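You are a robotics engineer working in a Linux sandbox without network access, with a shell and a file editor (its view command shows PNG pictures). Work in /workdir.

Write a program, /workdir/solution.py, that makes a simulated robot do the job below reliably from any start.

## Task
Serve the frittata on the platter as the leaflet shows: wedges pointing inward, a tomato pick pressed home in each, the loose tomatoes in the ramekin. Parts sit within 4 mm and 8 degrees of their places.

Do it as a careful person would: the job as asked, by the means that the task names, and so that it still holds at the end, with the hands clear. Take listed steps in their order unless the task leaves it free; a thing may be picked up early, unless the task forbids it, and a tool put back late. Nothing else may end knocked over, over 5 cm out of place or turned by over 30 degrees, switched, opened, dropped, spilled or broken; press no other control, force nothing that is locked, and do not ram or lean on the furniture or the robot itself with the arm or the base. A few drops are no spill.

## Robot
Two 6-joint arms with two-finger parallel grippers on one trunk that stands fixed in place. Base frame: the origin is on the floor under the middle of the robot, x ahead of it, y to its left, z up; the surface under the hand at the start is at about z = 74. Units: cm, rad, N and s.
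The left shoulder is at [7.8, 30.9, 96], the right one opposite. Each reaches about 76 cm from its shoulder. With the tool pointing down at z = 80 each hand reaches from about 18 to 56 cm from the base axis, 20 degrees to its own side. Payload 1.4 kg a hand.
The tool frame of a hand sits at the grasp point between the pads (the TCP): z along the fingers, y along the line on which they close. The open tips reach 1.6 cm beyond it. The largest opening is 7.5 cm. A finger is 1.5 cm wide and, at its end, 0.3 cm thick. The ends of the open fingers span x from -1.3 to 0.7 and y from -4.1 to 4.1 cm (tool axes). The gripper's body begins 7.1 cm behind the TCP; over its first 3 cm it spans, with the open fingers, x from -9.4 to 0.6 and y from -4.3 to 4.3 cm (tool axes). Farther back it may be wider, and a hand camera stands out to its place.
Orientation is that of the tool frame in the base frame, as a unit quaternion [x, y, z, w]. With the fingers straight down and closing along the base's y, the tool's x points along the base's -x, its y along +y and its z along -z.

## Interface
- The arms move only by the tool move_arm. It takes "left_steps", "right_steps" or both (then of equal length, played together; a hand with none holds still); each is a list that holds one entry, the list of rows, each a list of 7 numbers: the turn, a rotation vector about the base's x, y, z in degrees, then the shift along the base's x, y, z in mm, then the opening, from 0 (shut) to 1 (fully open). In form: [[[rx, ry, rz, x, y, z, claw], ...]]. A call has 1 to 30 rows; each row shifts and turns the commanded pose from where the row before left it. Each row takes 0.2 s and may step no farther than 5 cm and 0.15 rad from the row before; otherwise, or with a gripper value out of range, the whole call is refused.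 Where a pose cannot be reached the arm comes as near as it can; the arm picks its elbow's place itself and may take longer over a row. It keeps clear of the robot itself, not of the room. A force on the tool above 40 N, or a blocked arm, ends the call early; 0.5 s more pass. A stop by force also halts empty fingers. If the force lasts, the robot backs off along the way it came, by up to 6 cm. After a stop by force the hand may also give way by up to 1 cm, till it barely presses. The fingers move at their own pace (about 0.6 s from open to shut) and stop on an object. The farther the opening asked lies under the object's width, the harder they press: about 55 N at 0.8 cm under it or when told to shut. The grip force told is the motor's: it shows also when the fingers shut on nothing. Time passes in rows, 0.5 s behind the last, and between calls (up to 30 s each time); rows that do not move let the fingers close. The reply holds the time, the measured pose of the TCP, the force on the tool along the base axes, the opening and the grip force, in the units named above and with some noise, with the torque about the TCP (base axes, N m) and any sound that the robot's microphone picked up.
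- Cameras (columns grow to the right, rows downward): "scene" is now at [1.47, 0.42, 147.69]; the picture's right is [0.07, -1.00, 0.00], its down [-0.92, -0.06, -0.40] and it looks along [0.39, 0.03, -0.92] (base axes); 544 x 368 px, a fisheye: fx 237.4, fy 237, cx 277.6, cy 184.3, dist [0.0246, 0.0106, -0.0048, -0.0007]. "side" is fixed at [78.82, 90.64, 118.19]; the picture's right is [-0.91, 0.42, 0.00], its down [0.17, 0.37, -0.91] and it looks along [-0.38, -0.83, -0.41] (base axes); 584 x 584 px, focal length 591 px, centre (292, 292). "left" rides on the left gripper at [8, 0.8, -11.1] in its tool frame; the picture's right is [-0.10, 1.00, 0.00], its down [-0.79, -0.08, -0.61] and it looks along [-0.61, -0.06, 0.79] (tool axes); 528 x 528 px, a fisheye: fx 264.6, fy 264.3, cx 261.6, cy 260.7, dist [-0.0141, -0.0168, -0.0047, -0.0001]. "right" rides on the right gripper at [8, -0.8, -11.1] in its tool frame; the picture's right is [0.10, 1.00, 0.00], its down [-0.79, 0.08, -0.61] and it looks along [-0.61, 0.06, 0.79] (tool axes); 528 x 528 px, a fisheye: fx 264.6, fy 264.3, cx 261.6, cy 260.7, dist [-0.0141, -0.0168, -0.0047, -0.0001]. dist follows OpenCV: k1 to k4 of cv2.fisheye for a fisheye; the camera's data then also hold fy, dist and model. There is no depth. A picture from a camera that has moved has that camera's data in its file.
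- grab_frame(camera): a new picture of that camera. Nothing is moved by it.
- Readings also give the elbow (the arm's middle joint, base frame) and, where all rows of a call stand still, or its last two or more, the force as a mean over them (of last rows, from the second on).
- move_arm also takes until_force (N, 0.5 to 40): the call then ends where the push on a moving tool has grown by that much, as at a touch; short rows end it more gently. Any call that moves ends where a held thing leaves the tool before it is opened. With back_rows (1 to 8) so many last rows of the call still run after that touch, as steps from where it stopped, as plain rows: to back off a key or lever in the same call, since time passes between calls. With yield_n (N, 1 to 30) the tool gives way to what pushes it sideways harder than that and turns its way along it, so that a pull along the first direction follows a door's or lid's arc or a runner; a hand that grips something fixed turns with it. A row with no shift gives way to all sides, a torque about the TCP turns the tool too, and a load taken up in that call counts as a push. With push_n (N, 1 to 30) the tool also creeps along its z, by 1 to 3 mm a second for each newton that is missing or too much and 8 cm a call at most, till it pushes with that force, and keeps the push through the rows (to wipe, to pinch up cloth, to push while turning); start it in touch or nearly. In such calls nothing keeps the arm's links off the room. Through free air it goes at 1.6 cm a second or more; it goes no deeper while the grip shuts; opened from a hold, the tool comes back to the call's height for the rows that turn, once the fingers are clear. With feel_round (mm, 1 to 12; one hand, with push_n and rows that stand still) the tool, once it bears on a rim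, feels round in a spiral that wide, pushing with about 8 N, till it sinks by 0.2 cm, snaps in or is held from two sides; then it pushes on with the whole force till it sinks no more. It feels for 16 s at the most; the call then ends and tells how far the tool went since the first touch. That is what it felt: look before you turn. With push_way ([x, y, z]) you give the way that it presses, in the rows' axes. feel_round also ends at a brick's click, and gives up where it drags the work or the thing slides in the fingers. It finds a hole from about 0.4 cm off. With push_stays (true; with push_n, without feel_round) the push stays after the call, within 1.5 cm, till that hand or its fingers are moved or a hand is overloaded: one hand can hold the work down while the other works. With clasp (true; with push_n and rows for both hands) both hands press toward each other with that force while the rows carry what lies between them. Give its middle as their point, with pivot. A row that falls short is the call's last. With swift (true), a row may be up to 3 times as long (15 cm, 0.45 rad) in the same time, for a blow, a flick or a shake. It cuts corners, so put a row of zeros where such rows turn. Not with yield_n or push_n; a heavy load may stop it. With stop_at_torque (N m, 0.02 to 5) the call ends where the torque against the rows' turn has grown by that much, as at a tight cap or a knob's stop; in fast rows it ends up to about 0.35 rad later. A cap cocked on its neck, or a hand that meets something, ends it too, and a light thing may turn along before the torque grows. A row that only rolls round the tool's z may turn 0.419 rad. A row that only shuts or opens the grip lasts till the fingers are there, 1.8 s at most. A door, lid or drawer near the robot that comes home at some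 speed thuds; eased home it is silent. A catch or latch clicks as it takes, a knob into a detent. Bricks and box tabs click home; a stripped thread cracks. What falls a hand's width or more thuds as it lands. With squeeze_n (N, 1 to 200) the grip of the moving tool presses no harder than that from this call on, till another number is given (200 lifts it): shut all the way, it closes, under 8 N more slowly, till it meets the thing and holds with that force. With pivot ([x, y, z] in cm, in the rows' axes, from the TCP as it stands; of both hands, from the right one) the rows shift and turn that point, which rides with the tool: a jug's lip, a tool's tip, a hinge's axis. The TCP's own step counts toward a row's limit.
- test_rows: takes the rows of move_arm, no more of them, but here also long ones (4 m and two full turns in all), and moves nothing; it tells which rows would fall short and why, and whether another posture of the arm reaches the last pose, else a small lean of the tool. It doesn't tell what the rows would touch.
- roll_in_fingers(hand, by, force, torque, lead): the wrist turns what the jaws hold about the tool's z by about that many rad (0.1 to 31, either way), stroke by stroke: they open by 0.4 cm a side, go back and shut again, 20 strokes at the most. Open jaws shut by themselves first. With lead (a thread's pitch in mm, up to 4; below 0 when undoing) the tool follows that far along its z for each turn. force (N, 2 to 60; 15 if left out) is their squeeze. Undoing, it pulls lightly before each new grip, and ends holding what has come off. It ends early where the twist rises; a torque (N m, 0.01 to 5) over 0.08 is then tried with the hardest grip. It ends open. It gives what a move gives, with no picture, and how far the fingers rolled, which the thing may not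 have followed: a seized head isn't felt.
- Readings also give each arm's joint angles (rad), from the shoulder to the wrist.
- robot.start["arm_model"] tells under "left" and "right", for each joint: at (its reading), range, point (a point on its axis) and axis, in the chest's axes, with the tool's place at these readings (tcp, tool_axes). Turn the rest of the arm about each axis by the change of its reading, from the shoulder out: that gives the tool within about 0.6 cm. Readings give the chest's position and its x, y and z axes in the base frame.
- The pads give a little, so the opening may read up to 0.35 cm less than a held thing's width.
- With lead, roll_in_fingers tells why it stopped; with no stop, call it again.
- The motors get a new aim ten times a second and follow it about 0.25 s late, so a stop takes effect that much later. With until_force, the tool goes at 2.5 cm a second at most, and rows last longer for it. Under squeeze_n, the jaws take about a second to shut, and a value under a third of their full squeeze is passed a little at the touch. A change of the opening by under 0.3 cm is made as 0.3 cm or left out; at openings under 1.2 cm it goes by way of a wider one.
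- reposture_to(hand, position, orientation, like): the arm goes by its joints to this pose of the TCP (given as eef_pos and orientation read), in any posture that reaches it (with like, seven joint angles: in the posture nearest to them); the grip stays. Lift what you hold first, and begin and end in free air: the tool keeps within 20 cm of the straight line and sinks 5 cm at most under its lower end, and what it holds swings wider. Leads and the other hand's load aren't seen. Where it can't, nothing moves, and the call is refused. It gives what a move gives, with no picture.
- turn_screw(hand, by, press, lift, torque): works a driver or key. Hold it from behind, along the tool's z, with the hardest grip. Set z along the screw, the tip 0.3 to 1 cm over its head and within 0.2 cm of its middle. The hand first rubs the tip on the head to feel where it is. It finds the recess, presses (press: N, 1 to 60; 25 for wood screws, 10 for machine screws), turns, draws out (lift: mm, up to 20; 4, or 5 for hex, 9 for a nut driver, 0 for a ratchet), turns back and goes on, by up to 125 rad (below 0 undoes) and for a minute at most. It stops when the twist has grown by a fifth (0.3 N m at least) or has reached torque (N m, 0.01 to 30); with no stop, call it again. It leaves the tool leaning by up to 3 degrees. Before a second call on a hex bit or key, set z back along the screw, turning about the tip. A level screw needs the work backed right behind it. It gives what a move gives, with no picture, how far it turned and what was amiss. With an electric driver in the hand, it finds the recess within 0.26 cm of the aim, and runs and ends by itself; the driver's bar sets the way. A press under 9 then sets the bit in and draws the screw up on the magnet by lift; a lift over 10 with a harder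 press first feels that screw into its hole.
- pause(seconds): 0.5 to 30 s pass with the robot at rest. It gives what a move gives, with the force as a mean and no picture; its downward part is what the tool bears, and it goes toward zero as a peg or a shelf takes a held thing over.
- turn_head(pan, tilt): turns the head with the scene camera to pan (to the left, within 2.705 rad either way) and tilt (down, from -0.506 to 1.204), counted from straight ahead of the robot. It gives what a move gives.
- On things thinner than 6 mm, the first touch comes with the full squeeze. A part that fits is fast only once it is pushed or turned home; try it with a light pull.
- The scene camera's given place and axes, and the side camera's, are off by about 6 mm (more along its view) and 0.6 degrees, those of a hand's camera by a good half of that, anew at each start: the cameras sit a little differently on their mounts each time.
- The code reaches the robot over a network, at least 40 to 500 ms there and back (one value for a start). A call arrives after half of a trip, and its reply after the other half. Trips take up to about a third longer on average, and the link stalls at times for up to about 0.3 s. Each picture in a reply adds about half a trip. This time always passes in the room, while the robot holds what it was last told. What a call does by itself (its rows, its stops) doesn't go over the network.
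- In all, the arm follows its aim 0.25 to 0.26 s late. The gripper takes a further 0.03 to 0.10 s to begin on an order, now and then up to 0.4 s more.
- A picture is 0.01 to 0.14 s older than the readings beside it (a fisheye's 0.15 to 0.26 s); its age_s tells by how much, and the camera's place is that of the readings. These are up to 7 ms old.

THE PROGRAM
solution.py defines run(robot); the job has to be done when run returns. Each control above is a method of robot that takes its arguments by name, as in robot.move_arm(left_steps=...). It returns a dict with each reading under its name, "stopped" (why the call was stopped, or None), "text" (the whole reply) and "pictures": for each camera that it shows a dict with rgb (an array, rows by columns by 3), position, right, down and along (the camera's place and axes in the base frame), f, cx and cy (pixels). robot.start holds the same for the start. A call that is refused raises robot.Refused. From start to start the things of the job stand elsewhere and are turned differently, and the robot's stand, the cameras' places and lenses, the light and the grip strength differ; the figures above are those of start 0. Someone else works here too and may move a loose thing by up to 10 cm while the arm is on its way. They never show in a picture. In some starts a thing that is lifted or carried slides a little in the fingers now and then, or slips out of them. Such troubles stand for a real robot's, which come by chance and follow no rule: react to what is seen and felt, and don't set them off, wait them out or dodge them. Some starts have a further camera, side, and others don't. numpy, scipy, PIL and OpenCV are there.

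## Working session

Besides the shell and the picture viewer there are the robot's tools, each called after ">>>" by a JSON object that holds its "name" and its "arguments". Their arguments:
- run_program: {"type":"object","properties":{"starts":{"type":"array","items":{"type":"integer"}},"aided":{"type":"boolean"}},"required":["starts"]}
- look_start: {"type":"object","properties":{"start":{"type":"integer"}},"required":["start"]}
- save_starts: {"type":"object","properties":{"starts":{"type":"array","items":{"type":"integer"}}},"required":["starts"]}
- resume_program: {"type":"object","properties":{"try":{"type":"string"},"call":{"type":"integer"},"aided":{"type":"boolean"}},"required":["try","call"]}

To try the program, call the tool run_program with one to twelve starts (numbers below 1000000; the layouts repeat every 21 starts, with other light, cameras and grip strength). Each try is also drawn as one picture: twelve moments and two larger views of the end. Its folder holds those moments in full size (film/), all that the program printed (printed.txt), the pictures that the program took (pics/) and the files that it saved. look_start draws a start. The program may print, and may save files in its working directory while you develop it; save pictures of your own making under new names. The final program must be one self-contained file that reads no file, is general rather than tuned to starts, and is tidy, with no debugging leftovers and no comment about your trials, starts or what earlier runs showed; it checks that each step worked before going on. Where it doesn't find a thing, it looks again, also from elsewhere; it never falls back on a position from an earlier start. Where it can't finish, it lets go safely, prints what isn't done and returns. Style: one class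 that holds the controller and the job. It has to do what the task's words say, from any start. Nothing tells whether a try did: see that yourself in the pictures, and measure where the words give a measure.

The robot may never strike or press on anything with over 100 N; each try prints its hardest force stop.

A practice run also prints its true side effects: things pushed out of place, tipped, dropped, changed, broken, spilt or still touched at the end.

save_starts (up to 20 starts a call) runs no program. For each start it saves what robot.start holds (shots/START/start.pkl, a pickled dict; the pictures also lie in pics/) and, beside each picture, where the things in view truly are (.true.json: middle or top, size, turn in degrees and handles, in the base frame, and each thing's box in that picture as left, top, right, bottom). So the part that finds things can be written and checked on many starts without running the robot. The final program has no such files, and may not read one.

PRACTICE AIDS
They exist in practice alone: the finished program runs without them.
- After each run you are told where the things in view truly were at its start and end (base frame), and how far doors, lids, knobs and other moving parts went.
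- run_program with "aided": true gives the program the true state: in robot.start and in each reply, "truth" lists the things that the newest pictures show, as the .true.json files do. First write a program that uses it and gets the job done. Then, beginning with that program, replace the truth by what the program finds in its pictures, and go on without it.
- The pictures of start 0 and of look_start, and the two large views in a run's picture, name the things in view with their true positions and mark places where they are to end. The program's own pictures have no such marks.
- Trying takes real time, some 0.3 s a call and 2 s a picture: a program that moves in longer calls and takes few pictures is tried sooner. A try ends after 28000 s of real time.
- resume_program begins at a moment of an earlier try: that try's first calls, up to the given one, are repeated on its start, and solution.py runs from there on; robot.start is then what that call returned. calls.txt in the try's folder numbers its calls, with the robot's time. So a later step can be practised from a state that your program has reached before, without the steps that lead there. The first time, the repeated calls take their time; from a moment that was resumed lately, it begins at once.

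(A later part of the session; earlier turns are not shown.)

```bash
cd /workdir; wc -l src/*; cat mk.sh rs.sh lg.sh sub.py; cat src/a_geometry.py
```

```text
  378 src/a_geometry.py
  251 src/b_views.py
  246 src/b_wfind.py
   88 src/c_room.py
  330 src/d_plan.py
  190 src/e_motion.py
  105 src/f_look.py
  174 src/g_handle.py
  159 src/h_job.py
 1921 total
#!/bin/bash
# mk.sh [wrapper]: builds lib.py (no run) and solution.py
cd /workdir; cat src/[a-y]_*.py > dev/lib.py
if [ -n "$1" ]; then cat dev/lib.py dev/wrap_$1.py > solution.py; else cat dev/lib.py src/z_run.py > solution.py; fi
python -c "import ast;ast.parse(open('solution.py').read())"; wc -l solution.py
#!/bin/bash
# rs.sh RUN CALL [steps] [fails] [script]
cd /workdir; f=$(ls -d runs/$1*/ck/$(printf %04d $2).pkl); echo "{\"resume\":\"/workdir/$f\",\"steps\":${3:-200},\"fails\":${4:-2},\"script\":\"$5\"}" > dev/cfg.json; cat dev/cfg.json; ./mk.sh dev
#!/bin/bash
# lg.sh RUN [from call] [to call] [width]
f=$(ls -d /workdir/runs/$1*/dbg.txt | tail -1)
sed 's/slack \[[^]]*\]//; s/  */ /g; s/\[ /[/g; s/ \]/]/g' $f | awk -v a=${2:-0} -v b=${3:-99999} '{ if (match($0,/^\[[0-9]+/)) n=substr($0,2,RLENGTH-1)+0; if (n>=a && n<=b) print }' | cut -c1-${4:-330}
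def sub(p,*pairs):
    p='/workdir/'+p; s=open(p).read()
    for a,b in zip(pairs[::2],pairs[1::2]):
        assert a in s,(p,a); s=s.replace(a,b)
    open(p,'w').write(s)
"""Serves the frittata as the leaflet shows it.

The hands' cameras survey the table, and the same pictures calibrate the arms. The ramekin, the
tomatoes, the wedges and the picks then go onto the platter in the leaflet's order. The far side of
the platter is out of reach, so both hands turn it by its rim like a turntable.
Lengths are in cm, angles in rad, forces in N; a pose is a 4 x 4 matrix in the base frame.
"""
import itertools
from collections import Counter
from types import SimpleNamespace as Record

import cv2
import numpy as np
from scipy import ndimage
from scipy.spatial import ConvexHull
from scipy.spatial.transform import Rotation

HANDS = ("left", "right")
TABLE = 74.0
UP = np.array([0.0, 0.0, 1.0])
DOWNWARD = np.diag([-1.0, 1.0, -1.0])
SECTOR = np.pi / 3
deg = np.radians


# ---------------------------------------------------------------- geometry

def norm(v):
    return np.linalg.norm(v, axis=-1)


def unit(v):
    return np.asarray(v, float) / (norm(v)[..., None] + 1e-12)


def wrap(angle, period=2 * np.pi):
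    return (angle + period / 2) % period - period / 2


def heading(v):
    return np.arctan2(v[..., 1], v[..., 0])


def polar(angle):
    return np.stack([np.cos(angle), np.sin(angle), np.zeros_like(angle)], -1)


def about(axis, angle):
    """Rotation matrices about one of the coordinate axes."""
    out = np.zeros(np.shape(angle) + (3, 3))
    i, j = (axis + 1) % 3, (axis + 2) % 3
    out[..., axis, axis] = 1
    out[..., i, i] = out[..., j, j] = np.cos(angle)
    out[..., j, i] = np.sin(angle)
    out[..., i, j] = -np.sin(angle)
    return out


def turn(vector):
    return Rotation.from_rotvec(vector).as_matrix()


def turn_between(a, b):
    """The least rotation that takes direction a to direction b."""
    return turn(unit(np.cross(a, b)) * np.arccos(np.clip(unit(a) @ unit(b), -1, 1)))


def pose(rotation, position):
    out = np.zeros(np.broadcast_shapes(np.shape(rotation)[:-2], np.shape(position)[:-1]) + (4, 4))
    out[..., :3, :3], out[..., :3, 3], out[..., 3, 3] = rotation, position, 1
    return out


def rot(frame):
    return frame[..., :3, :3]


def pos(frame):
    return frame[..., :3, 3]


def inverse(frame):
    back = np.swapaxes(rot(frame), -1, -2)
    return pose(back, -(back @ frame[..., :3, 3:])[..., 0])


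def apply(frame, points):
    """Points of a frame, given in its parent; many frames take a list of points each."""
    offset = pos(frame) if np.ndim(points) == 1 or frame.ndim == 2 else pos(frame)[..., None, :]
    return np.asarray(points, float) @ np.swapaxes(rot(frame), -1, -2) + offset


def shifted(frame, by):
    return pose(rot(frame), pos(frame) + by)


def nudged(frame, twist):
    """The frame turned about its origin by twist[:3] and shifted by twist[3:]."""
    return pose(turn(twist[:3]) @ rot(frame), pos(frame) + twist[3:])


def twist_to(a, b):
    return np.r_[Rotation.from_matrix(rot(b) @ rot(a).T).as_rotvec(), pos(b) - pos(a)]


def placed(rotation, local, point):
    """Poses with these rotations that bring their own point `local` to `point`."""
    return pose(rotation, point - (rotation @ np.asarray(local, float)[..., None])[..., 0])


def grid(*axes):
    return [a.ravel() for a in np.meshgrid(*axes, indexing="ij")]


def tool_rotation(yaw, bank, tilt):
    """Fingers down; tilt leans them away from the camera, bank lifts one finger over the other."""
    return about(2, yaw) @ about(0, bank) @ about(1, -np.asarray(tilt)) @ DOWNWARD


def eased(count):
    t = np.arange(1, count + 1) / count
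    return 1 - (1 - t) ** 2 * (1 + 2 * t)


# ---------------------------------------------------------------- arms

STIFFNESS = np.array([80.0, 80.0, 80.0, 10.0, 10.0, 10.0])
FULL_GAP = 7.5
# How an arm departs from its readings: joint offsets, sag per N m, play, the camera's seat, the base's place.
FLAW_MEAN = np.r_[0, -5, -3, -10, 0, 0, 0, 0.85, -0.15, 6, 0, 7, -3.9, -1.5, 0, -2, -2.1, -3.9, [0] * 9] / 1e3
FLAW_SPREAD = np.r_[8, 8, 8, 35, 30, 30, 0.1, 0.5, 0.6, 3, 8, 5, [1] * 6, [5] * 3, [300] * 3, [3000] * 3] / 1e3
# How far a joint trails its command, in mrad: constant, friction, load, friction under load.
LAG_MEAN = np.array([[0, 6, 0, 0], [-2, 9, -0.4, 2.4], [-3, 11, 0, 1.5], [0, 17, 0, 3], [0, 17, 0, 0], [0, 14, 0, 0]])
LAG_SPREAD = np.array([2, 3, 0.3, 0.4] * 6)
# By how much a joint misses a small step, as it sticks and slips.
JITTER = np.array([1.2, 4, 5, 4, 3, 3]) / 1e3


def read_arm(start, hand):
    """The arm's dimensions and limits: a turntable, three parallel joints, a side joint and a roll."""
    model, used = start["arm_model"][hand], [0, 1, 3, 4, 5, 6]
    chest = np.round(start["chest position"], 1)
    point, axis, at = (np.array(model[key], float)[used] for key in ("point", "axis", "at"))
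    point += chest
    tool, outward = np.array(model["tool_axes"]).T, np.cross(axis[1], UP)
    sign = np.sign([axis[0, 2], 1, 1, 1, axis[4] @ outward, -axis[5] @ tool[:, 2]])
    forearm = point[3] - point[2]
    bend = at[1] + at[2] - np.arctan2(forearm @ outward, forearm[2])
    zero = np.array([0, 0, bend, -bend, np.pi / 2, 0])
    reach = np.linalg.lstsq(np.c_[axis[4], -axis[5]], point[5] - point[4], rcond=None)[0][0]
    wrist = point[4] + reach * axis[4]
    limits = (np.array(model["range"])[used] - zero[:, None]) * sign[:, None]
    arm = Record(name=hand, base=np.r_[point[0, :2], point[1, 2]], flaws=FLAW_MEAN, slack=np.zeros(6),
                 low=limits.min(1), high=limits.max(1),
                 links=[(point[1] - point[0]) @ outward, norm(point[2] - point[1]), norm(forearm), norm(wrist - point[3])],
                 tcp=(np.array(model["tcp"]) + chest - wrist) @ tool)
    # Whatever the flaws are, together they leave the fingertips within millimetres of their reading at the start.
    q = (at - zero) * sign
    lever = 100 * jacobian(arm, q)[:3]
    drift = np.hstack([lever, lever * joint_loads(arm, q), np.zeros((3, 12)), np.eye(3)])
    arm.flaws = arm.flaw_mean = np.r_[FLAW_MEAN[:24], -drift @ FLAW_MEAN]
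    arm.flaw_hold = np.diag(FLAW_SPREAD ** -2) + drift.T @ drift / 0.3 ** 2
    return arm


def skeleton(arm, q):
    """Shoulder, elbow, end of the forearm, wrist and the tool's pose."""
    outward, pitch = polar(q[..., 0]), np.cumsum(q[..., 1:4], -1)
    joints = [arm.base + arm.flaws[24:] + arm.links[0] * outward]
    for i in range(3):
        along = np.sin(pitch[..., i, None]) * outward + np.cos(pitch[..., i, None]) * UP
        joints.append(joints[-1] + arm.links[i + 1] * along)
    rotation = (about(2, q[..., 0]) @ about(1, pitch[..., 2] - np.pi) @ about(0, q[..., 4])
                @ about(2, q[..., 5]) @ DOWNWARD)
    return (*joints, pose(rotation, joints[-1] + rotation @ arm.tcp))


def tool_pose(arm, q):
    return skeleton(arm, q)[-1]


def joint_angles(arm, tool):
    wrist = pos(tool) - rot(tool) @ arm.tcp - arm.base - arm.flaws[24:]
    yaw = heading(wrist)
    m = about(2, -yaw) @ rot(tool) @ DOWNWARD
    pitch = np.arctan2(m[..., 0, 2], m[..., 2, 2]) + np.pi
    offset, upper, fore, link = arm.links
    x = norm(wrist[..., :2]) - offset - link * np.sin(pitch)
    z = wrist[..., 2] - link * np.cos(pitch)
    elbow = np.arccos(np.clip((x * x + z * z - upper ** 2 - fore ** 2) / (2 * upper * fore), -1, 1))
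    shoulder = np.arctan2(x, z) - np.arctan2(fore * np.sin(elbow), upper + fore * np.cos(elbow))
    return np.stack([yaw, shoulder, elbow, pitch - shoulder - elbow, -np.arcsin(np.clip(m[..., 1, 2], -1, 1)),
                     np.arctan2(m[..., 1, 0], m[..., 1, 1])], -1)


def read_angles(arm, tool):
    """The joint angles that belong to a pose as the robot reports it."""
    return joint_angles(arm, shifted(tool, arm.flaws[24:]))


def joint_room(arm, q):
    """How far the joints are from their stops and the elbow from being stretched; below 0 is too near."""
    return np.minimum(np.minimum(q - arm.low, arm.high - q).min(-1) - 0.09, q[..., 2] - 0.28)


def joint_loads(arm, q):
    """The torque of gravity on each joint, in N m."""
    shoulder, elbow, end, wrist, tool = skeleton(arm, q)
    centres = np.array([(shoulder + elbow) / 2, (elbow + end) / 2, (end + wrist) / 2, wrist + rot(tool) @ [0.3, 0, 5.5]])
    weights = np.outer([1.3, 1.0, 0.45, 0.9], -0.0981 * UP)
    across = polar(q[0] + np.pi / 2)
    side = about(2, q[0]) @ about(1, q[1:4].sum() - np.pi)[:, 0]
    hinges = [(shoulder, across, 0), (elbow, across, 1), (end, across, 2), (wrist, side, 3), (wrist, -tool[:3, 2], 3)]
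    return np.array([0] + [np.cross(centres[i:] - at, weights[i:]).sum(0) @ axis for at, axis, i in hinges])


def joint_flaws(flaws, loads, way):
    """True joint angles less their readings."""
    return flaws[:6] + flaws[6:12] * loads + flaws[12:18] * way


def jacobian(arm, q, point=(0, 0, 0)):
    """Per joint: the shift of a point of the tool in m, then the tool's turn in its own axes."""
    here, there = tool_pose(arm, q), tool_pose(arm, q + 1e-4 * np.eye(6))
    shift = (apply(there, point) - apply(here, point)) / 100
    return np.hstack([shift, Rotation.from_matrix(rot(here).T @ rot(there)).as_rotvec()]).T * 1e4


def trim(arm, q, goal, point):
    """A small step toward a pose, judged at a point of the tool, by only those joints that are worth their jitter."""
    tool, weights = tool_pose(arm, q), np.array([1, 1, 0.5, 3, 3, 3])
    lack = weights * np.r_[apply(goal, point) - apply(tool, point), twist_to(tool, goal)[:3] @ rot(tool)]
    levers = (weights * [100, 100, 100, 1, 1, 1])[:, None] * jacobian(arm, q, point)
    choices = np.array(list(itertools.product((0, 1), repeat=6)))
    steps = np.linalg.pinv(levers * choices[:, None]) @ lack
    return steps[np.argmin(norm(lack - steps @ levers.T) ** 2 + choices @ (norm(levers.T) * JITTER) ** 2 + norm(steps) ** 2)]


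def lag_terms(arm, q, way):
    """What the trailing of the joints is linear in: their friction, and an offset of the commanded pose."""
    loads, terms = joint_loads(arm, q), np.zeros((6, 30))
    for j in range(6):
        terms[j, 4 * j:4 * j + 4] = 1, way[j], loads[j], way[j] * abs(loads[j])
    jac = jacobian(arm, q)
    terms[:, 24:] = np.linalg.solve(jac.T @ jac + 1e-4 * np.eye(6), jac.T)
    return terms


# ---------------------------------------------------------------- shapes

def ring(radius, z, count=32):
    return radius * polar(np.arange(count) * 2 * np.pi / count) + z * UP


def convex(points, tint=None, radius=None, hollow=False):
    """A convex part; one with a tint is looked for in pictures, one with a radius is a ball."""
    points = np.asarray(points, float)
    middle = points.mean(0)
    return Record(points=points, tint=tint, radius=radius, hollow=hollow, middle=middle, size=norm(points - middle).max(),
                  planes=np.unique(ConvexHull(points).equations.round(4), axis=0))


def ball(radius, tint=None, z=0.0):
    rings = [ring(radius * np.cos(a), z + radius * np.sin(a), 10) for a in deg([-75, -45, -15, 15, 45, 75])]
    return convex(np.vstack(rings), tint, radius)


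def prism(corners, bottom, top, tint=None):
    return convex([[x, y, z] for z in (bottom, top) for x, y in corners], tint)


def dish(low_radius, bottom, high_radius, top, tint, count):
    return convex(np.vstack([ring(low_radius, bottom, count), ring(high_radius, top, count)]), tint, hollow=True)


def slab(length, width, height, corner, tint):
    arcs = [(np.sign(np.cos(a)) * (length / 2 - corner) + corner * np.cos(a), np.sign(np.sin(a)) * (width / 2 - corner) + corner * np.sin(a))
            for a in deg(np.add.outer([0, 90, 180, 270], [1, 30, 60, 89]).ravel())]
    return prism(arcs, 0, height, tint)


FLOOR = 0.8
WEDGE_PLACE = 9.08
WEDGE_OUTLINE = ([(x, side * y) for x, y in ((-4.35, 0.06), (-4.15, 0.25), (3.85, 2.5)) for side in (1, -1)]
                 + [(9.5 * np.cos(a) - 5.1, 9.5 * np.sin(a)) for a in deg(np.linspace(-14.4, 14.4, 7))])
HOLE = np.array([1.35, 0.0, 1.3])
PICK_TIP = np.array([0.0, 0.0, -3.85])
PICK_SEAT = HOLE + 1.85 * UP
SHAPES = {
    "platter": [dish(13.87, 0.2, 14.71, 1.66, "white", 120), dish(3.72, FLOOR, 3.72, 1.3, None, 32)],
    "board": [slab(23.6, 22.6, 1.2, 2.0, "brown")],
    "holder": [slab(8.8, 15.0, 2.5, 0.6, "brown")],
    "tray": [slab(4.8, 21.8, 0.6, 1.6, "white")],
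    "ramekin": [dish(3.48, 0.07, 4.31, 3.35, "blue", 48)],
    "tomato": [ball(1.18, "red")],
    "wedge": [prism(WEDGE_OUTLINE, -1.23, 1.26, "egg")],
    "pick": [ball(1.18, "red"), prism(ring(1.33, 0)[:, :2], -1.82, -1.28, "green"),
             convex(np.vstack([ring(0.14, 3.3, 6), ring(0.14, -2.9, 6), PICK_TIP])), ball(0.35, z=3.37)],
}
# Hollow things as lines in their section (radius, height, radius, height, half thickness).
SECTIONS = {"platter": [(0, 0.4, 13.5, 0.4, 0.35), (13.8, 0.3, 14.35, 1.2, 0.38), (3.88, 0.4, 3.88, 1.0, 0.2)],
            "ramekin": [(0, 0.2, 3.2, 0.2, 0.2), (3.2, 0.2, 4.1, 3.2, 0.2)]}

# A finger from its tip backward: z, front edge, back edge, thickness.
FINGER = np.array([[1.6, 0.55, 0.0, 0.3], [0.9, 0.62, -0.7, 0.38], [0.0, 0.7, -1.7, 0.5], [-0.8, 0.75, -2.55, 0.7],
                   [-2.0, 0.8, -3.9, 1.25], [-3.5, 0.9, -5.5, 1.95], [-5.0, 1.0, -8.5, 2.6], [-6.5, 1.0, -9.0, 2.6]])
FINGER_PARTS = [(side, convex([[x, side * y, z] for z, front, back, thick in rows for x in (front, back) for y in (0, thick)]))
                for side in (1, -1) for rows in (FINGER[:4], FINGER[3:6], FINGER[5:] * [1, 1, 0.6, 1])]
PALM_PARTS = [prism([(-9.4, -4.5), (-9.4, 4.5), (0.9, 4.5), (0.9, -4.5)], -10, -6.5), prism(ring(3.2, 0, 12)[:, :2] - [4.4, 0], -20, -8)]


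def hand_spheres():
    """The hand as rows of x, y, z, radius, and the side to which each one moves as the fingers open."""
    rows = []
    for z in np.r_[1.6:-1:-0.5, -1.5:-7:-1.0]:
        front, back, thick = (np.interp(-z, -FINGER[:, 0], FINGER[:, i]) for i in (1, 2, 3))
        for x in np.linspace(back, front, 2 + int((front - back) / (0.8 if z > -1 else 1.5))):
            rows += [(x, side * y, z, 0 if z > -1 else 0.15, side) for side in (1, -1) for y in (0, thick)]
    rows += [(x, y, z, 1.2, 0) for x, y, z in zip(*grid(np.linspace(-8.4, -0.2, 6), np.linspace(-3.5, 3.5, 5), [-7.4, -9.3]))]
    rows += [(-4.4, 0, z, 3.6, 0) for z in (-11.5, -14, -16.5)] + [(x, 0, -12, 1.2, 0) for x in (0, 2, 4, 6)]
    return np.array(rows + [(8.9, y, -12, 1.7, 0) for y in (-0.8, 0.8)])


HAND = hand_spheres()


def hand_points(tool, gap):
    return apply(tool, HAND[:, :3] + np.multiply.outer(np.multiply.outer(gap, HAND[:, 4] / 2), [0, 1, 0]))


def true_angles(arm, reading=None, way=None):
    reading, way = (arm.reading, arm.way) if reading is None else (reading, way)
    return reading + joint_flaws(arm.flaws, joint_loads(arm, reading), way) + arm.slack


def true_pose(arm):
    return tool_pose(arm, true_angles(arm))


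def hand_parts(tool, gap):
    fingers = [(part, tool @ pose(np.eye(3), [0, side * gap / 2, 0])) for side, part in FINGER_PARTS]
    return fingers + [(part, tool) for part in PALM_PARTS]


def link_spheres(arm, q):
    """Centres and radii of spheres that fill the arm's links."""
    shoulder, elbow, end, wrist, _ = skeleton(arm, q)
    spans = [(shoulder, elbow, (0.4, 0.6, 0.8, 1.0), 5.0), (elbow, end, (0.2, 0.4, 0.6, 0.8), 4.8), (end, wrist, (0, 0.6), 4.2)]
    return (np.stack([a + t * (b - a) for a, b, steps, _ in spans for t in steps], -2),
            np.array([radius for _, _, steps, radius in spans for _ in steps]))


def arm_spheres(arm, q):
    """A coarse hull of a whole arm, to keep the two arms apart."""
    links, radii = link_spheres(arm, q)
    hand = [[-4.4, 0, -14], [-4.2, 0, -7], [-1, 0, -1], [7, 0, -12]]
    return np.concatenate([links, apply(tool_pose(arm, q), hand)], -2), np.r_[radii, 5, 7.5, 5, 4]


def distance_to(thing, points):
    """Signed distance from points to a thing, good up to a few cm."""
    local = apply(inverse(thing.pose), points)
    if thing.kind in SECTIONS:
        flat, out = np.c_[norm(local[:, :2]), local[:, 2]], []
        for r0, z0, r1, z1, thick in SECTIONS[thing.kind]:
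            offset, span = flat - [r0, z0], np.array([r1 - r0, z1 - z0])
            out.append(norm(offset - np.outer(np.clip(offset @ span / (span @ span), 0, 1), span)) - thick)
        if thing.kind == "platter":
            aside = flat[:, 0] * np.sin(wrap(heading(local), SECTOR))
            out.append(norm(np.c_[aside, flat[:, 0] - np.clip(flat[:, 0], 4, 14), np.maximum(flat[:, 1] - 0.95, 0)]) - 0.25)
        return np.min(out, 0)
    return np.min([norm(local - part.middle) - part.radius if part.radius
                   else (local @ part.planes[:, :3].T + part.planes[:, 3]).max(1) for part in SHAPES[thing.kind]], 0)


def parts_of(things):
    return [(part, thing.pose) for thing in things for part in SHAPES[thing.kind]]
```

```bash
cd /workdir; cat src/b_views.py
```

```text
# ---------------------------------------------------------------- pictures

# A pixel is described by how yellow, how red and how bright it is; a tint is a direction in that space.
TINTS = {"red": (0, 1, 0), "egg": (1, -1.5, 0), "green": (0.4, -1, 0), "blue": (-1, 0, -0.3), "white": (-1, 0, 0),
         "brown": (0, 4, -0.1)}
# By how much a tint must exceed the table's to count at all, and to count in full.
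RAMPS = {"red": (0.3, 0.6), "egg": (0.08, 0.25), "green": (0.04, 0.14), "blue": (0.5, 0.9), "white": (0.06, 0.18),
         "brown": (0.05, 0.3)}
LENS_CIRCLE = 272
JOINT_SLACK = 0.002


def camera_pose(picture):
    axes = np.array([picture[key] for key in ("right", "down", "along")]).T
    return pose(Rotation.from_matrix(axes).as_matrix(), picture["position"])


def make_view(picture, arm, other):
    """A picture of a hand's camera, with its colours, its place and how far the robot lets it see."""
    red, green, blue = cv2.split(np.log(cv2.GaussianBlur(picture["rgb"].astype(np.float32), (0, 0), 0.7) + 4))
    view = Record(arm=arm, rgb=picture["rgb"], colour=cv2.merge([(red + green) / 2 - blue, red - green, (red + green + blue) / 3]),
                  focal=np.array([picture["f"], picture["fy"]]), centre=np.array([picture["cx"], picture["cy"]]),
                  dist=picture["dist"], reading=read_angles(arm, camera_pose(picture) @ inverse(arm.seat)),
                  way=arm.way, slack=np.zeros(6))
    view.loads = joint_loads(arm, view.reading)
    view.tool, view.eye = mounted(view, arm.flaws)
    height, width = view.rgb.shape[:2]
    pixels = np.stack(np.meshgrid(np.arange(1, width, 2.0), np.arange(1, height, 2.0)), -1)
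    rays = rays_of(view, pixels.reshape(-1, 2))
    depth = np.where(norm(pixels - view.centre).ravel() < LENS_CIRCLE, np.inf, 0)
    for part, frame in hand_parts(view.tool, arm.gap):
        depth = np.minimum(depth, entry(part, frame, pos(view.eye), rays, 0.2))
    for spheres in (arm_spheres(other, true_angles(other)), link_spheres(arm, view.reading)):
        for centre, radius in zip(*spheres):
            depth = np.minimum(depth, ball_entry(centre - pos(view.eye), radius + 0.5, rays))
    view.depth = np.pad(depth.reshape(pixels.shape[:2])[2:-2, 2:-2], 2).astype(np.float32)
    return view


def mounted(view, flaws):
    """The poses of the tool and of the camera, had the arm these flaws."""
    tool = tool_pose(view.arm, view.reading + joint_flaws(flaws, view.loads, view.way) + view.slack)
    tool = shifted(tool, flaws[24:] - view.arm.flaws[24:])
    return tool, tool @ view.arm.seat @ pose(turn(flaws[18:21]), flaws[21:24])


def lens(view, angle):
    return 1 + np.polyval([*view.dist[::-1], 0], angle ** 2)


def project(view, points):
    local = (points - pos(view.eye)) @ rot(view.eye)
    aside = norm(local[..., :2]) + 1e-9
    angle = np.arctan2(aside, local[..., 2])
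    return local[..., :2] * (angle * lens(view, np.minimum(angle, 1.2)) / aside)[..., None] * view.focal + view.centre


def rays_of(view, pixels):
    flat = (pixels - view.centre) / view.focal
    angle = bent = norm(flat)
    for _ in range(4):
        angle = bent / lens(view, np.minimum(angle, 1.2))
    return np.c_[unit(flat) * np.sin(angle)[:, None], np.cos(angle)] @ rot(view.eye).T


def sample(image, pixels, mode=cv2.INTER_LINEAR):
    """The image's values at any array of pixels."""
    count = pixels.size // 2
    rows = np.resize((pixels - 0.5).astype(np.float32), (count // 512 + 1, 512, 2))
    values = cv2.remap(image, rows, None, mode, borderMode=cv2.BORDER_REPLICATE)
    return values.reshape(-1, *image.shape[2:])[:count].reshape(pixels.shape[:-1] + image.shape[2:]).astype(np.float32)


def ball_entry(centre, radius, rays):
    along = rays @ centre
    inside = radius ** 2 - centre @ centre + along ** 2
    return np.where((inside > 0) & (along > 0), along - np.sqrt(np.abs(inside)), np.inf)


def entry(part, frame, eye, rays, pad=0.0):
    """How far rays from the eye go until they enter the part."""
    eye, rays = apply(inverse(frame), eye), rays @ rot(frame)
    if part.radius:
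        return ball_entry(part.middle - eye, part.radius + pad, rays)
    out = np.full(len(rays), np.inf)
    aside = part.middle - eye
    near = norm(np.cross(rays, aside)) < part.size + pad + 0.5
    slope = rays[near] @ part.planes[:, :3].T + 1e-9
    cut = -(part.planes[:, :3] @ eye + part.planes[:, 3] - pad) / slope
    first, last = np.where(slope < 0, cut, 0).max(1, initial=0), np.where(slope > 0, cut, np.inf).min(1, initial=np.inf)
    through_opening = part.hollow & (np.abs(eye[2] + first * rays[near, 2] - part.points[:, 2].max() - pad) < 0.01)
    out[near] = np.where(first < last, np.where(through_opening, last, first), np.inf)
    return out


def in_sight(view, points, blockers=()):
    """The pixels of points, and which of the points neither the robot nor a blocking part hides."""
    pixels, away = project(view, points), points - pos(view.eye)
    seen = sample(view.depth, pixels / 2, cv2.INTER_NEAREST) > norm(away)
    for part, frame in blockers:
        if seen.any():
            seen[seen] = entry(part, frame, pos(view.eye), unit(away[seen]), 0.03) > norm(away[seen])
    return pixels, seen


def outline(part, eye):
    """Points on the part's silhouette as seen from the eye, with their tangents."""
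    count = int(np.clip(14 * part.size + 20, 36, 130))
    ahead = unit(part.middle - eye)
    right = unit(np.cross(ahead, [0.3, 0.5, 0.8]))
    down = np.cross(ahead, right)
    if part.radius:
        sine, circle = min(part.radius / norm(part.middle - eye), 1), ring(1, 0, count)[:, :2]
        return (part.middle + part.radius * (np.sqrt(1 - sine ** 2) * circle @ [right, down] - sine * ahead),
                circle @ [down, -right])
    away = part.points - eye
    flat = away @ np.c_[right, down] / np.maximum(away @ ahead, 0.01)[:, None]
    corners = part.points[cv2.convexHull(flat.astype(np.float32), returnPoints=False)[:, 0]]
    sides = np.roll(corners, -1, 0) - corners
    ends = np.r_[0, np.cumsum(norm(unit(corners + sides - eye) - unit(corners - eye)))]
    spots = (np.arange(count) + 0.5) / count * ends[-1]
    k = np.searchsorted(ends, spots) - 1
    return corners[k] + sides[k] * ((spots - ends[k]) / np.diff(ends)[k])[:, None], unit(sides[k])


def peaks(responses, steps):
    """Where each row has its maximum, between samples, and how high that is."""
    i, rows = np.clip(responses.argmax(1), 1, len(steps) - 2), np.arange(len(responses))
    before, top, after = responses[rows, i - 1], responses[rows, i], responses[rows, i + 1]
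    return steps[i] + np.clip((before - after) / np.minimum(2 * (before - 2 * top + after), -1e-9), -1, 1) * (steps[1] - steps[0]), top


def shade(view, tint, pixels):
    """How strongly pixels show a tint, with no heed to shades that lie far beyond its range."""
    low, high = RAMPS[tint]
    return np.clip((sample(view.colour, pixels) - view.arm.table) @ TINTS[tint], 2 * low - high, 2 * high - low)


def find_edges(view, tint, pixels, normals, width):
    """Along each normal: the offset at which the tint ends, and how sharply it does."""
    steps = np.arange(-2.5 * width - 2, 2.5 * width + 2.01, 0.5)
    lines = pixels[:, None] + steps[:, None] * normals[:, None]
    lines = lines + np.array([-1, 0, 1])[:, None, None, None] * (normals[:, None, ::-1] * [1, -1])
    shades, rgb = shade(view, tint, lines).mean(0), sample(view.rgb, lines).mean(0)
    drop = np.pad(shades[:, :-6] - shades[:, 6:], ((0, 0), (3, 3)))
    rough, strength = peaks(drop * np.exp(-0.5 * (steps / (1.5 * width)) ** 2), steps)
    change = np.pad(norm(rgb[:, :-4] - rgb[:, 4:]), ((0, 0), (2, 2)))
    return peaks(change * np.exp(-0.5 * ((steps - rough[:, None]) / 1.5) ** 2), steps)[0], strength


def best_shift(view, pieces, reach):
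    """The shift in the picture, within reach, that lays the pieces of an outline best on the edges of their tints."""
    shifts = np.stack(grid(*[np.arange(-reach, reach + 1, 2.0)] * 2), -1)
    drop = np.hstack([shade(view, tint, pixels + shifts[:, None] - 3 * normals) - shade(view, tint, pixels + shifts[:, None] + 3 * normals)
                      for _, pixels, normals, tint in pieces])
    return shifts[np.argmax(np.clip(drop, -0.3, 0.3).mean(1) - 0.03 * (norm(shifts) / reach) ** 2)]


def trace(view, thing, width, others=(), reach=0):
    """The visible outline of a thing: its own points, where the picture shows them, the normals, the contrast."""
    eye, own = apply(inverse(thing.pose), pos(view.eye)), [part for part in SHAPES[thing.kind] if part.tint]
    pieces = []
    for part in own:
        points, tangents = outline(part, eye)
        spot = unit(apply(thing.pose, part.middle) - pos(view.eye))
        blockers = [(other, thing.pose) for other in own if other is not part]
        for other, frame in others:
            away = apply(frame, other.middle) - pos(view.eye)
            if norm(np.cross(away, spot)) < other.size + part.size * norm(away) / norm(part.middle - eye) + 0.5:
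                blockers.append((other, frame))
        pixels, seen = in_sight(view, apply(thing.pose, points), blockers)
        normals = unit(project(view, apply(thing.pose, points + 0.02 * tangents)) - pixels)[:, ::-1] * [1, -1]
        normals *= np.sign((normals * (pixels - project(view, apply(thing.pose, part.middle)))).sum(1))[:, None]
        if seen.any():
            pieces.append((points[seen], pixels[seen], normals[seen], part.tint))
    if sum(len(piece[0]) for piece in pieces) < 10:
        return None
    points, pixels, normals = (np.concatenate([piece[i] for piece in pieces]) for i in range(3))
    shift = best_shift(view, pieces, reach) if reach else 0
    offsets, strength = np.hstack([find_edges(view, tint, at + shift, out, width) for _, at, out, tint in pieces])
    return Record(view=view, thing=thing, points=points, pixels=pixels + shift + offsets[:, None] * normals,
                  normals=normals, strength=strength)


def misses(sighting):
    """By how many pixels the outline misses the edges, and how that changes as its points move."""
    points = apply(sighting.thing.pose, sighting.points)
    errors = ((project(sighting.view, points + np.vstack([[0, 0, 0], 1e-3 * np.eye(3)])[:, None]) - sighting.pixels) * sighting.normals).sum(-1)
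    return errors[0], points, (errors[1:] - errors[0]).T * 1e3


def on_edge(sighting):
    errors, _, slopes = misses(sighting)
    return (np.abs(errors) < 0.9 + 0.04 * norm(slopes)) & (sighting.strength > 0.08)


def adjust(views, things, widths, others=(), reach=0, arms=()):
    """Fits the poses of things to their outlines in the views; given arms, it fits their flaws as well.

    Each thing is held to thing.anchor with thing.hold, a weight matrix on its twist. It gets thing.due,
    the number of its outline's points in sight, thing.shown, those that lie on an edge, and their share, thing.match.
    """
    spans = [slice(6 * i, 6 * i + 6) for i in range(len(things))]
    first = 6 * len(things)
    flaw_spans = {arm.name: np.arange(27) + first + 27 * i for i, arm in enumerate(arms)}
    slack_spans = [np.arange(6) + first + 27 * len(arms) + 6 * i for i in range(len(views) if arms else 0)]
    size = first + 27 * len(arms) + 6 * len(slack_spans)
    for width in widths:
        sightings = [(i, j, trace(view, thing, width, parts_of([t for t in [*things, *others] if t is not thing]), reach))
                     for i, view in enumerate(views) for j, thing in enumerate(things)]
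        sightings = [entry for entry in sightings if entry[2]]
        for loose in (8, 3, 1.5, 1, 1) if reach else (2, 1, 1):
            normal, pull = 1e-6 * np.eye(size), np.zeros(size)
            for thing, span in zip(things, spans):
                normal[span, span] += thing.hold
                pull[span] -= thing.hold @ twist_to(thing.anchor, thing.pose)
            for arm in arms:
                span = flaw_spans[arm.name]
                normal[np.ix_(span, span)] += arm.flaw_hold
                pull[span] -= arm.flaw_hold @ (arm.flaws - arm.flaw_mean)
            levers = []
            for view, span in zip(views, slack_spans):
                normal[span, span] += JOINT_SLACK ** -2
                pull[span] -= view.slack / JOINT_SLACK ** 2
                lever = np.array([twist_to(view.eye, mounted(view, view.arm.flaws + step)[1]) for step in 1e-5 * np.eye(27)]).T * 1e5
                levers.append(np.hstack([lever, lever[:, :6]]))
            for i, j, sighting in sightings:
                errors, points, slopes = misses(sighting)
                terms, index = np.hstack([np.cross(points - pos(things[j].pose), slopes), slopes]), np.r_[spans[j]]
                if arms:
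                    terms = np.hstack([terms, -np.hstack([np.cross(points - pos(views[i].eye), slopes), slopes]) @ levers[i]])
                    index = np.r_[index, flaw_spans[views[i].arm.name], slack_spans[i]]
                weights = np.clip(sighting.strength / 0.15, 0, 1) / (1 + (errors / (0.6 * width * loose)) ** 2) / width ** 2
                normal[np.ix_(index, index)] += terms.T @ (terms * weights[:, None])
                pull[index] -= terms.T @ (weights * errors)
            step = np.linalg.solve(normal, pull)
            for thing, span in zip(things, spans):
                thing.pose = nudged(thing.pose, step[span])
            for arm in arms:
                arm.flaws = arm.flaws + step[flaw_spans[arm.name]]
            for view, span in zip(views, slack_spans):
                view.slack = view.slack + step[span]
                view.tool, view.eye = mounted(view, view.arm.flaws)
        reach = 0
    for thing in things:
        hits = [on_edge(sighting) for _, _, sighting in sightings if sighting.thing is thing]
        thing.shown, thing.due = sum(hit.sum() for hit in hits), sum(len(hit) for hit in hits)
        thing.match = thing.shown / max(thing.due, 1)
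    return sightings
```

```bash
cd /workdir; cat src/b_wfind.py
```

```text
# ---------------------------------------------------------------- finding things

CELL = 0.4
MAP = np.stack(np.meshgrid(np.arange(20, 90, CELL), np.arange(-64, 74, CELL), [TABLE], indexing="ij"), -1)[:, :, 0]
COUNTS = {"platter": 1, "board": 1, "holder": 1, "tray": 1, "ramekin": 1, "tomato": 4, "wedge": 6, "pick": 6}
FIXTURES = ("platter", "board", "holder", "tray")
# The heights above the table at which the origin of a thing lies when it rests flat.
RESTS = {"ramekin": (0, FLOOR), "tomato": (1.19, 1.19 + FLOOR, 1.59 + FLOOR), "pick": (1.19,), "wedge": (1.3, 1.3 + FLOOR, 2.5)}
LEAST_MATCH = {"wedge": 0.72, "tomato": 0.7, "ramekin": 0.6}
ON_ITS_SIDE = about(0, np.pi / 2) @ about(2, deg(15.6))
YAWS = about(2, deg(np.arange(0, 360, 10)))
# How a kind is searched for: the levels at which the views are merged, the heights of its origin, its rotations.
SEARCHES = {
    "platter": ((1.0,), (0,), YAWS[:1]), "ramekin": ((1.0, 2.6), (0,), YAWS[:1]), "board": ((1.1,), (0,), YAWS[:18]),
    "holder": ((2.3,), (0,), YAWS[:18]), "tray": ((0.5,), (0,), YAWS[:18]),
    "tomato": ((1.2, 2.0, 2.8, 3.6), (1.2, 2.0, 2.8), YAWS[:1]),
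    "wedge": ((0.7, 1.9, 3.1, 4.3), (1.3, 2.5), np.concatenate([YAWS, YAWS @ ON_ITS_SIDE])),
}


def tie(thing, tilt, yaw, aside, height, anchor=None):
    """Says how well the pose of a thing is known."""
    thing.anchor = thing.pose if anchor is None else anchor
    thing.hold = np.diag(np.array([tilt, tilt, yaw, aside, aside, height]) ** -2.0)
    return thing


def make_thing(kind, frame):
    thing = Record(kind=kind, pose=frame, match=0.0, shown=0, due=0, home=False, tries=0, laid_aside=False)
    return tie(thing, *{"wedge": (0.2, 0.3, 2, 0.8), "pick": (0.3, 0.3, 2, 0.8), "tomato": (0.01, 0.01, 2, 0.8),
                        "ramekin": (0.03, 0.01, 2, 0.4)}.get(kind, (0.002, 0.2, 3, 0.02)))


def let_rest(thing):
    """Ties a thing to the surface under it if it seems to lie flat on it."""
    rests = TABLE + np.array(RESTS.get(thing.kind, [0]))
    rest = rests[np.argmin(np.abs(rests - thing.pose[2, 3]))]
    rolls = thing.kind in ("tomato", "pick")
    tilt, yaw = {"tomato": (0.001, 0.001), "ramekin": (0.05, 0.001)}.get(thing.kind, (0.3, 0.3))
    if abs(rest - thing.pose[2, 3]) < 0.22 and (rolls or thing.pose[2, 2] > np.cos(deg(4))):
        level = rot(thing.pose) if rolls else about(2, heading(thing.pose[:3, 0]))
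        return tie(thing, tilt if rolls else 0.003, yaw, 2, 0.03, pose(level, [*thing.pose[:2, 3], rest]))
    return tie(thing, tilt, yaw, 2, 0.8)


def fall(thing):
    """How far a tomato falls when it is let go; all else is set down."""
    rests = TABLE + np.array(RESTS["tomato"])
    return thing.pose[2, 3] - rests[rests < thing.pose[2, 3] + 0.3].max(initial=rests[0]) if thing.kind == "tomato" else 0


def table_colour(views):
    """The colour of the table in one camera; most of the near half of the map is bare."""
    colours = []
    for view in views:
        pixels, seen = in_sight(view, MAP[5:105:3, 50:290:3])
        colours.append(sample(view.colour, pixels[seen]))
    return np.median(np.concatenate(colours), 0)


def shares(views, points, tint, blockers=()):
    """The share of the views that show a tint at each point; near and steep views count most."""
    total, weights = 0, 1e-4
    for view in views:
        pixels, seen = in_sight(view, points, blockers)
        away, colour = points - pos(view.eye), sample(view.colour, pixels) - view.arm.table
        weight = seen * (np.abs(away[..., 2]) + 2) / norm(away) ** 2
        total, weights = total + weight * np.interp(colour @ TINTS[tint], RAMPS[tint], (0, 1)), weights + weight
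    return total / weights


def likely_poses(layers, kind, rotations, heights):
    """Poses at which a shape fills a volume of shares, with little around it: clusters of rivals, best first."""
    part = SHAPES[kind][0]
    steps = CELL * np.arange(-int(part.size / CELL) - 4, int(part.size / CELL) + 5)
    patch = np.stack(np.meshgrid(steps, steps, [0], indexing="ij"), -1)[:, :, 0]
    frames, scores = [], []
    for rotation, height in itertools.product(rotations, heights):
        local = np.array([patch + (level - height) * UP for level in layers]) @ rotation
        depth = (local @ part.planes[:, :3].T + part.planes[:, 3]).max(-1)
        inside, around = (depth < 0) & (depth > -3), (depth > 0.2) & (depth < 1.3)
        around &= (np.array(list(layers)) > height + (part.points @ rotation[2]).min())[:, None, None]
        if inside.any():
            kernels = inside / inside.sum() - 0.8 * around / around.sum()
            scores.append(sum(cv2.filter2D(share, -1, kernel, borderType=cv2.BORDER_CONSTANT) for share, kernel in zip(layers.values(), kernels)))
            frames.append(pose(rotation, height * UP))
    scores, frames = np.array(scores), np.array(frames)
    best = scores.max(0)
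    tops = np.argwhere((best == ndimage.maximum_filter(best, 7)) & (best > 0.1))
    clusters = []
    for i, j in sorted(tops, key=lambda top: -best[tuple(top)]):
        window = np.s_[max(i - 5, 0):i + 6, max(j - 5, 0):j + 6]
        local = scores[:, window[0], window[1]].reshape(len(frames), -1)
        rivals = []
        for k in np.argsort(-local.max(1)):
            frame = shifted(frames[k], MAP[window].reshape(-1, 3)[local[k].argmax()])
            if local[k].max() < 0.75 * best[i, j] or len(rivals) == 4:
                break
            if all(norm(twist_to(frame, rival) * [2, 2, 2, 0.6, 0.6, 1]) > 1 for rival in rivals):
                rivals.append(frame)
        clusters.append(rivals)
    return clusters


def pick_through(views, centre, blockers=()):
    """The pose of a pick with its tomato here that best explains the green around it, and how green that is."""
    yaw, rise = grid(deg(np.arange(0, 360, 10)), deg([-90, -65, -40, -15, 10, 35, 60, 90]))
    frames = pose(about(2, yaw) @ about(1, np.pi / 2 - rise), centre)
    slices = apply(frames, np.vstack([ring(1.1, -1.55, 12), ring(0.5, -1.8, 4)]))
    green = shares(views, slices, "green", [*blockers, (SHAPES["tomato"][0], frames[0])]).mean(-1)
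    return frames[green.argmax()], green.max()


def fitted(views, kind, frames, others):
    """The thing that fits the views best, from these first guesses at its pose."""
    rivals = []
    for frame in frames:
        rivals.append(make_thing(kind, frame))
        if kind in FIXTURES:
            adjust(views, rivals[-1:], (6, 4), others, reach=24)
        adjust(views, rivals[-1:], (4, 2, 1.2), others, reach=6)
        if rivals[-1].match > 0.8:
            break
    return max(rivals, key=lambda thing: thing.match * thing.shown ** 0.25)


def candidates(views, kind):
    """Clusters of poses at which the views suggest a thing of this kind."""
    levels, heights, rotations = SEARCHES[kind]
    layers = {level: shares(views, MAP + level * UP, SHAPES[kind][0].tint).astype(np.float32) for level in levels}
    return likely_poses(layers, kind, rotations, heights)


def find_things(views, known):
    """The things in the views that are not among the known ones."""
    things = list(known)
    for kinds in (("ramekin",), ("wedge",), ("board",), ("holder",), ("tray",), ("tomato", "pick")):
        clusters = candidates(views, kinds[0]) if any(missing(things, kind) for kind in kinds) else []
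        for rivals in clusters[:40]:
            if any(missing(things, kind) for kind in kinds) and not taken(things, kinds[0], rivals[0]):
                thing = fitted(views, kinds[0], rivals, things)
                if "pick" in kinds:
                    frame, green = pick_through(views, pos(thing.pose), parts_of(things))
                    thing = fitted(views, "pick", [frame], things) if green > 0.35 else thing
                if missing(things, thing.kind) and plausible(views, thing, things):
                    things.append(let_rest(thing))
    return things[len(known):]


def missing(things, kind):
    return COUNTS[kind] - sum(thing.kind == kind for thing in things)


def taken(things, kind, frame):
    """Whether a thing of this kind would lie in one of the things."""
    middle = apply(frame, [SHAPES[kind][0].middle])
    size, round_thing = SHAPES[kind][0].size, kind in ("tomato", "pick")
    return any(distance_to(thing, middle)[0] < (0.9 if round_thing else 0.2)
               or (thing.kind == kind and norm(pos(thing.pose) - pos(frame)) < 0.6 * size)
               for thing in things if round_thing or thing.kind not in ("tomato", "pick"))


def plausible(views, thing, others):
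    """Whether a fitted thing lies on the edges, is filled with its tint and has a place of its own."""
    part = SHAPES[thing.kind][0]
    inner = apply(thing.pose, part.middle + 0.75 * (part.points - part.middle))
    filled = shares(views, inner, part.tint, parts_of(others)).mean() if thing.kind in ("wedge", "tomato") else 1
    return (thing.match > LEAST_MATCH.get(thing.kind, 0.5) and thing.shown > 20 and filled > 0.55
            and -0.5 < apply(thing.pose, part.points)[:, 2].min() - TABLE < 4 and not taken(others, thing.kind, thing.pose))


def align_ribs(views, platter, others, span=31):
    """Turns the model of the platter onto its ribs, which show as light strips between dark lines."""
    turns = deg(np.arange(-span, span + 0.1, 0.5))
    rib, radius = grid(np.arange(6) * SECTOR, np.arange(6.0, 13.5))
    tops, aside = radius[:, None] * polar(turns[:, None] + rib) + 1.2 * UP, 0.4 * polar(turns[:, None] + rib + np.pi / 2)
    contrast = 0
    for view in views:
        pixels, seen = in_sight(view, apply(platter.pose, np.array([tops, tops + aside, tops - aside])), parts_of(others))
        middle, left, right = sample(view.colour, pixels)[..., 2]
        contrast += (np.clip(2 * np.minimum(middle - left, middle - right), -0.1, 0.4) * seen.all(0)).sum(1)
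    (found,), (strength,) = peaks(contrast[None], turns)
    if strength > 2:
        platter.pose = platter.pose @ pose(about(2, found), np.zeros(3))


def hole_depth(views, wedge, others):
    """How much darker than its surroundings the spot of the hole is on the wedge's top; 0 if no view shows it."""
    spots = HOLE + np.vstack([[0, 0, 0], ring(0.13, 0, 6)])[:, None] + np.vstack([[0, 0, 0], ring(0.55, 0, 8)])
    total, weights = 0, 0.02
    for view in views:
        pixels, seen = in_sight(view, apply(wedge.pose, spots), parts_of(others))
        light, away = sample(view.colour, pixels)[..., 2], pos(view.eye) - apply(wedge.pose, HOLE)
        weight = seen.all() * max(unit(away) @ wedge.pose[:3, 2] - 0.25, 0) * (20 / norm(away)) ** 2
        total, weights = total + weight * (np.percentile(light[:, 1:], 25, axis=1) - light[:, 0]).max(), weights + weight
    return total / weights


def among(thing, things):
    return any(thing is other for other in things)


def but(things, *left_out):
    return [thing for thing in things if not among(thing, left_out)]


def hold_still(thing, loose):
    """Ties a thing to its pose, so that a single view moves it across the line of sight but not along it."""
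    if loose:
        return let_rest(thing)
    if thing.kind in FIXTURES:
        return tie(thing, 0.001, 0.01, 0.1, 0.01, let_rest(thing).anchor)
    return tie(thing, 0.02, 0.02, 0.1, 0.1)


def make_out(views, things, arms):
    """Adds what the views show to the things; the better the things are known, the better the arms' flaws are."""
    if missing(things, "platter"):
        for rivals in candidates(views, "platter")[:1]:
            things.insert(0, make_thing("platter", rivals[0]))
    adjust(views, things[:1], (6, 4, 2.5, 1.5), things[1:], reach=30, arms=arms)
    for _ in range(4):
        new = find_things(views, things)
        things += new
        rough = [thing for thing in things if thing.kind in FIXTURES[1:]]
        for widths in (2, 1.2, 1), (1,):
            adjust(views, [let_rest(thing) for thing in but(things, *rough)], widths, rough, arms=arms)
        adjust(views, rough, (3, 2, 1.2), but(things, *rough), reach=6)
        if not new or not any(missing(things, kind) for kind in COUNTS):
            break


def vanished(thing, things):
    """Whether the last fit of a known thing had it in sight and did not find it, or found one of the others."""
    if thing.kind not in FIXTURES and taken(but(things, thing), thing.kind, thing.pose):
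        return True
    return thing.due > 16 and thing.match < 0.6 * LEAST_MATCH.get(thing.kind, 0.6)


def still_there(views, things):
    """Those of the things that the views show where they were."""
    for thing in things:
        adjust(views, [hold_still(thing, not thing.home)], (3, 1.5), but(things, thing), reach=6)
    return [thing for thing in things if not vanished(thing, things)]
```

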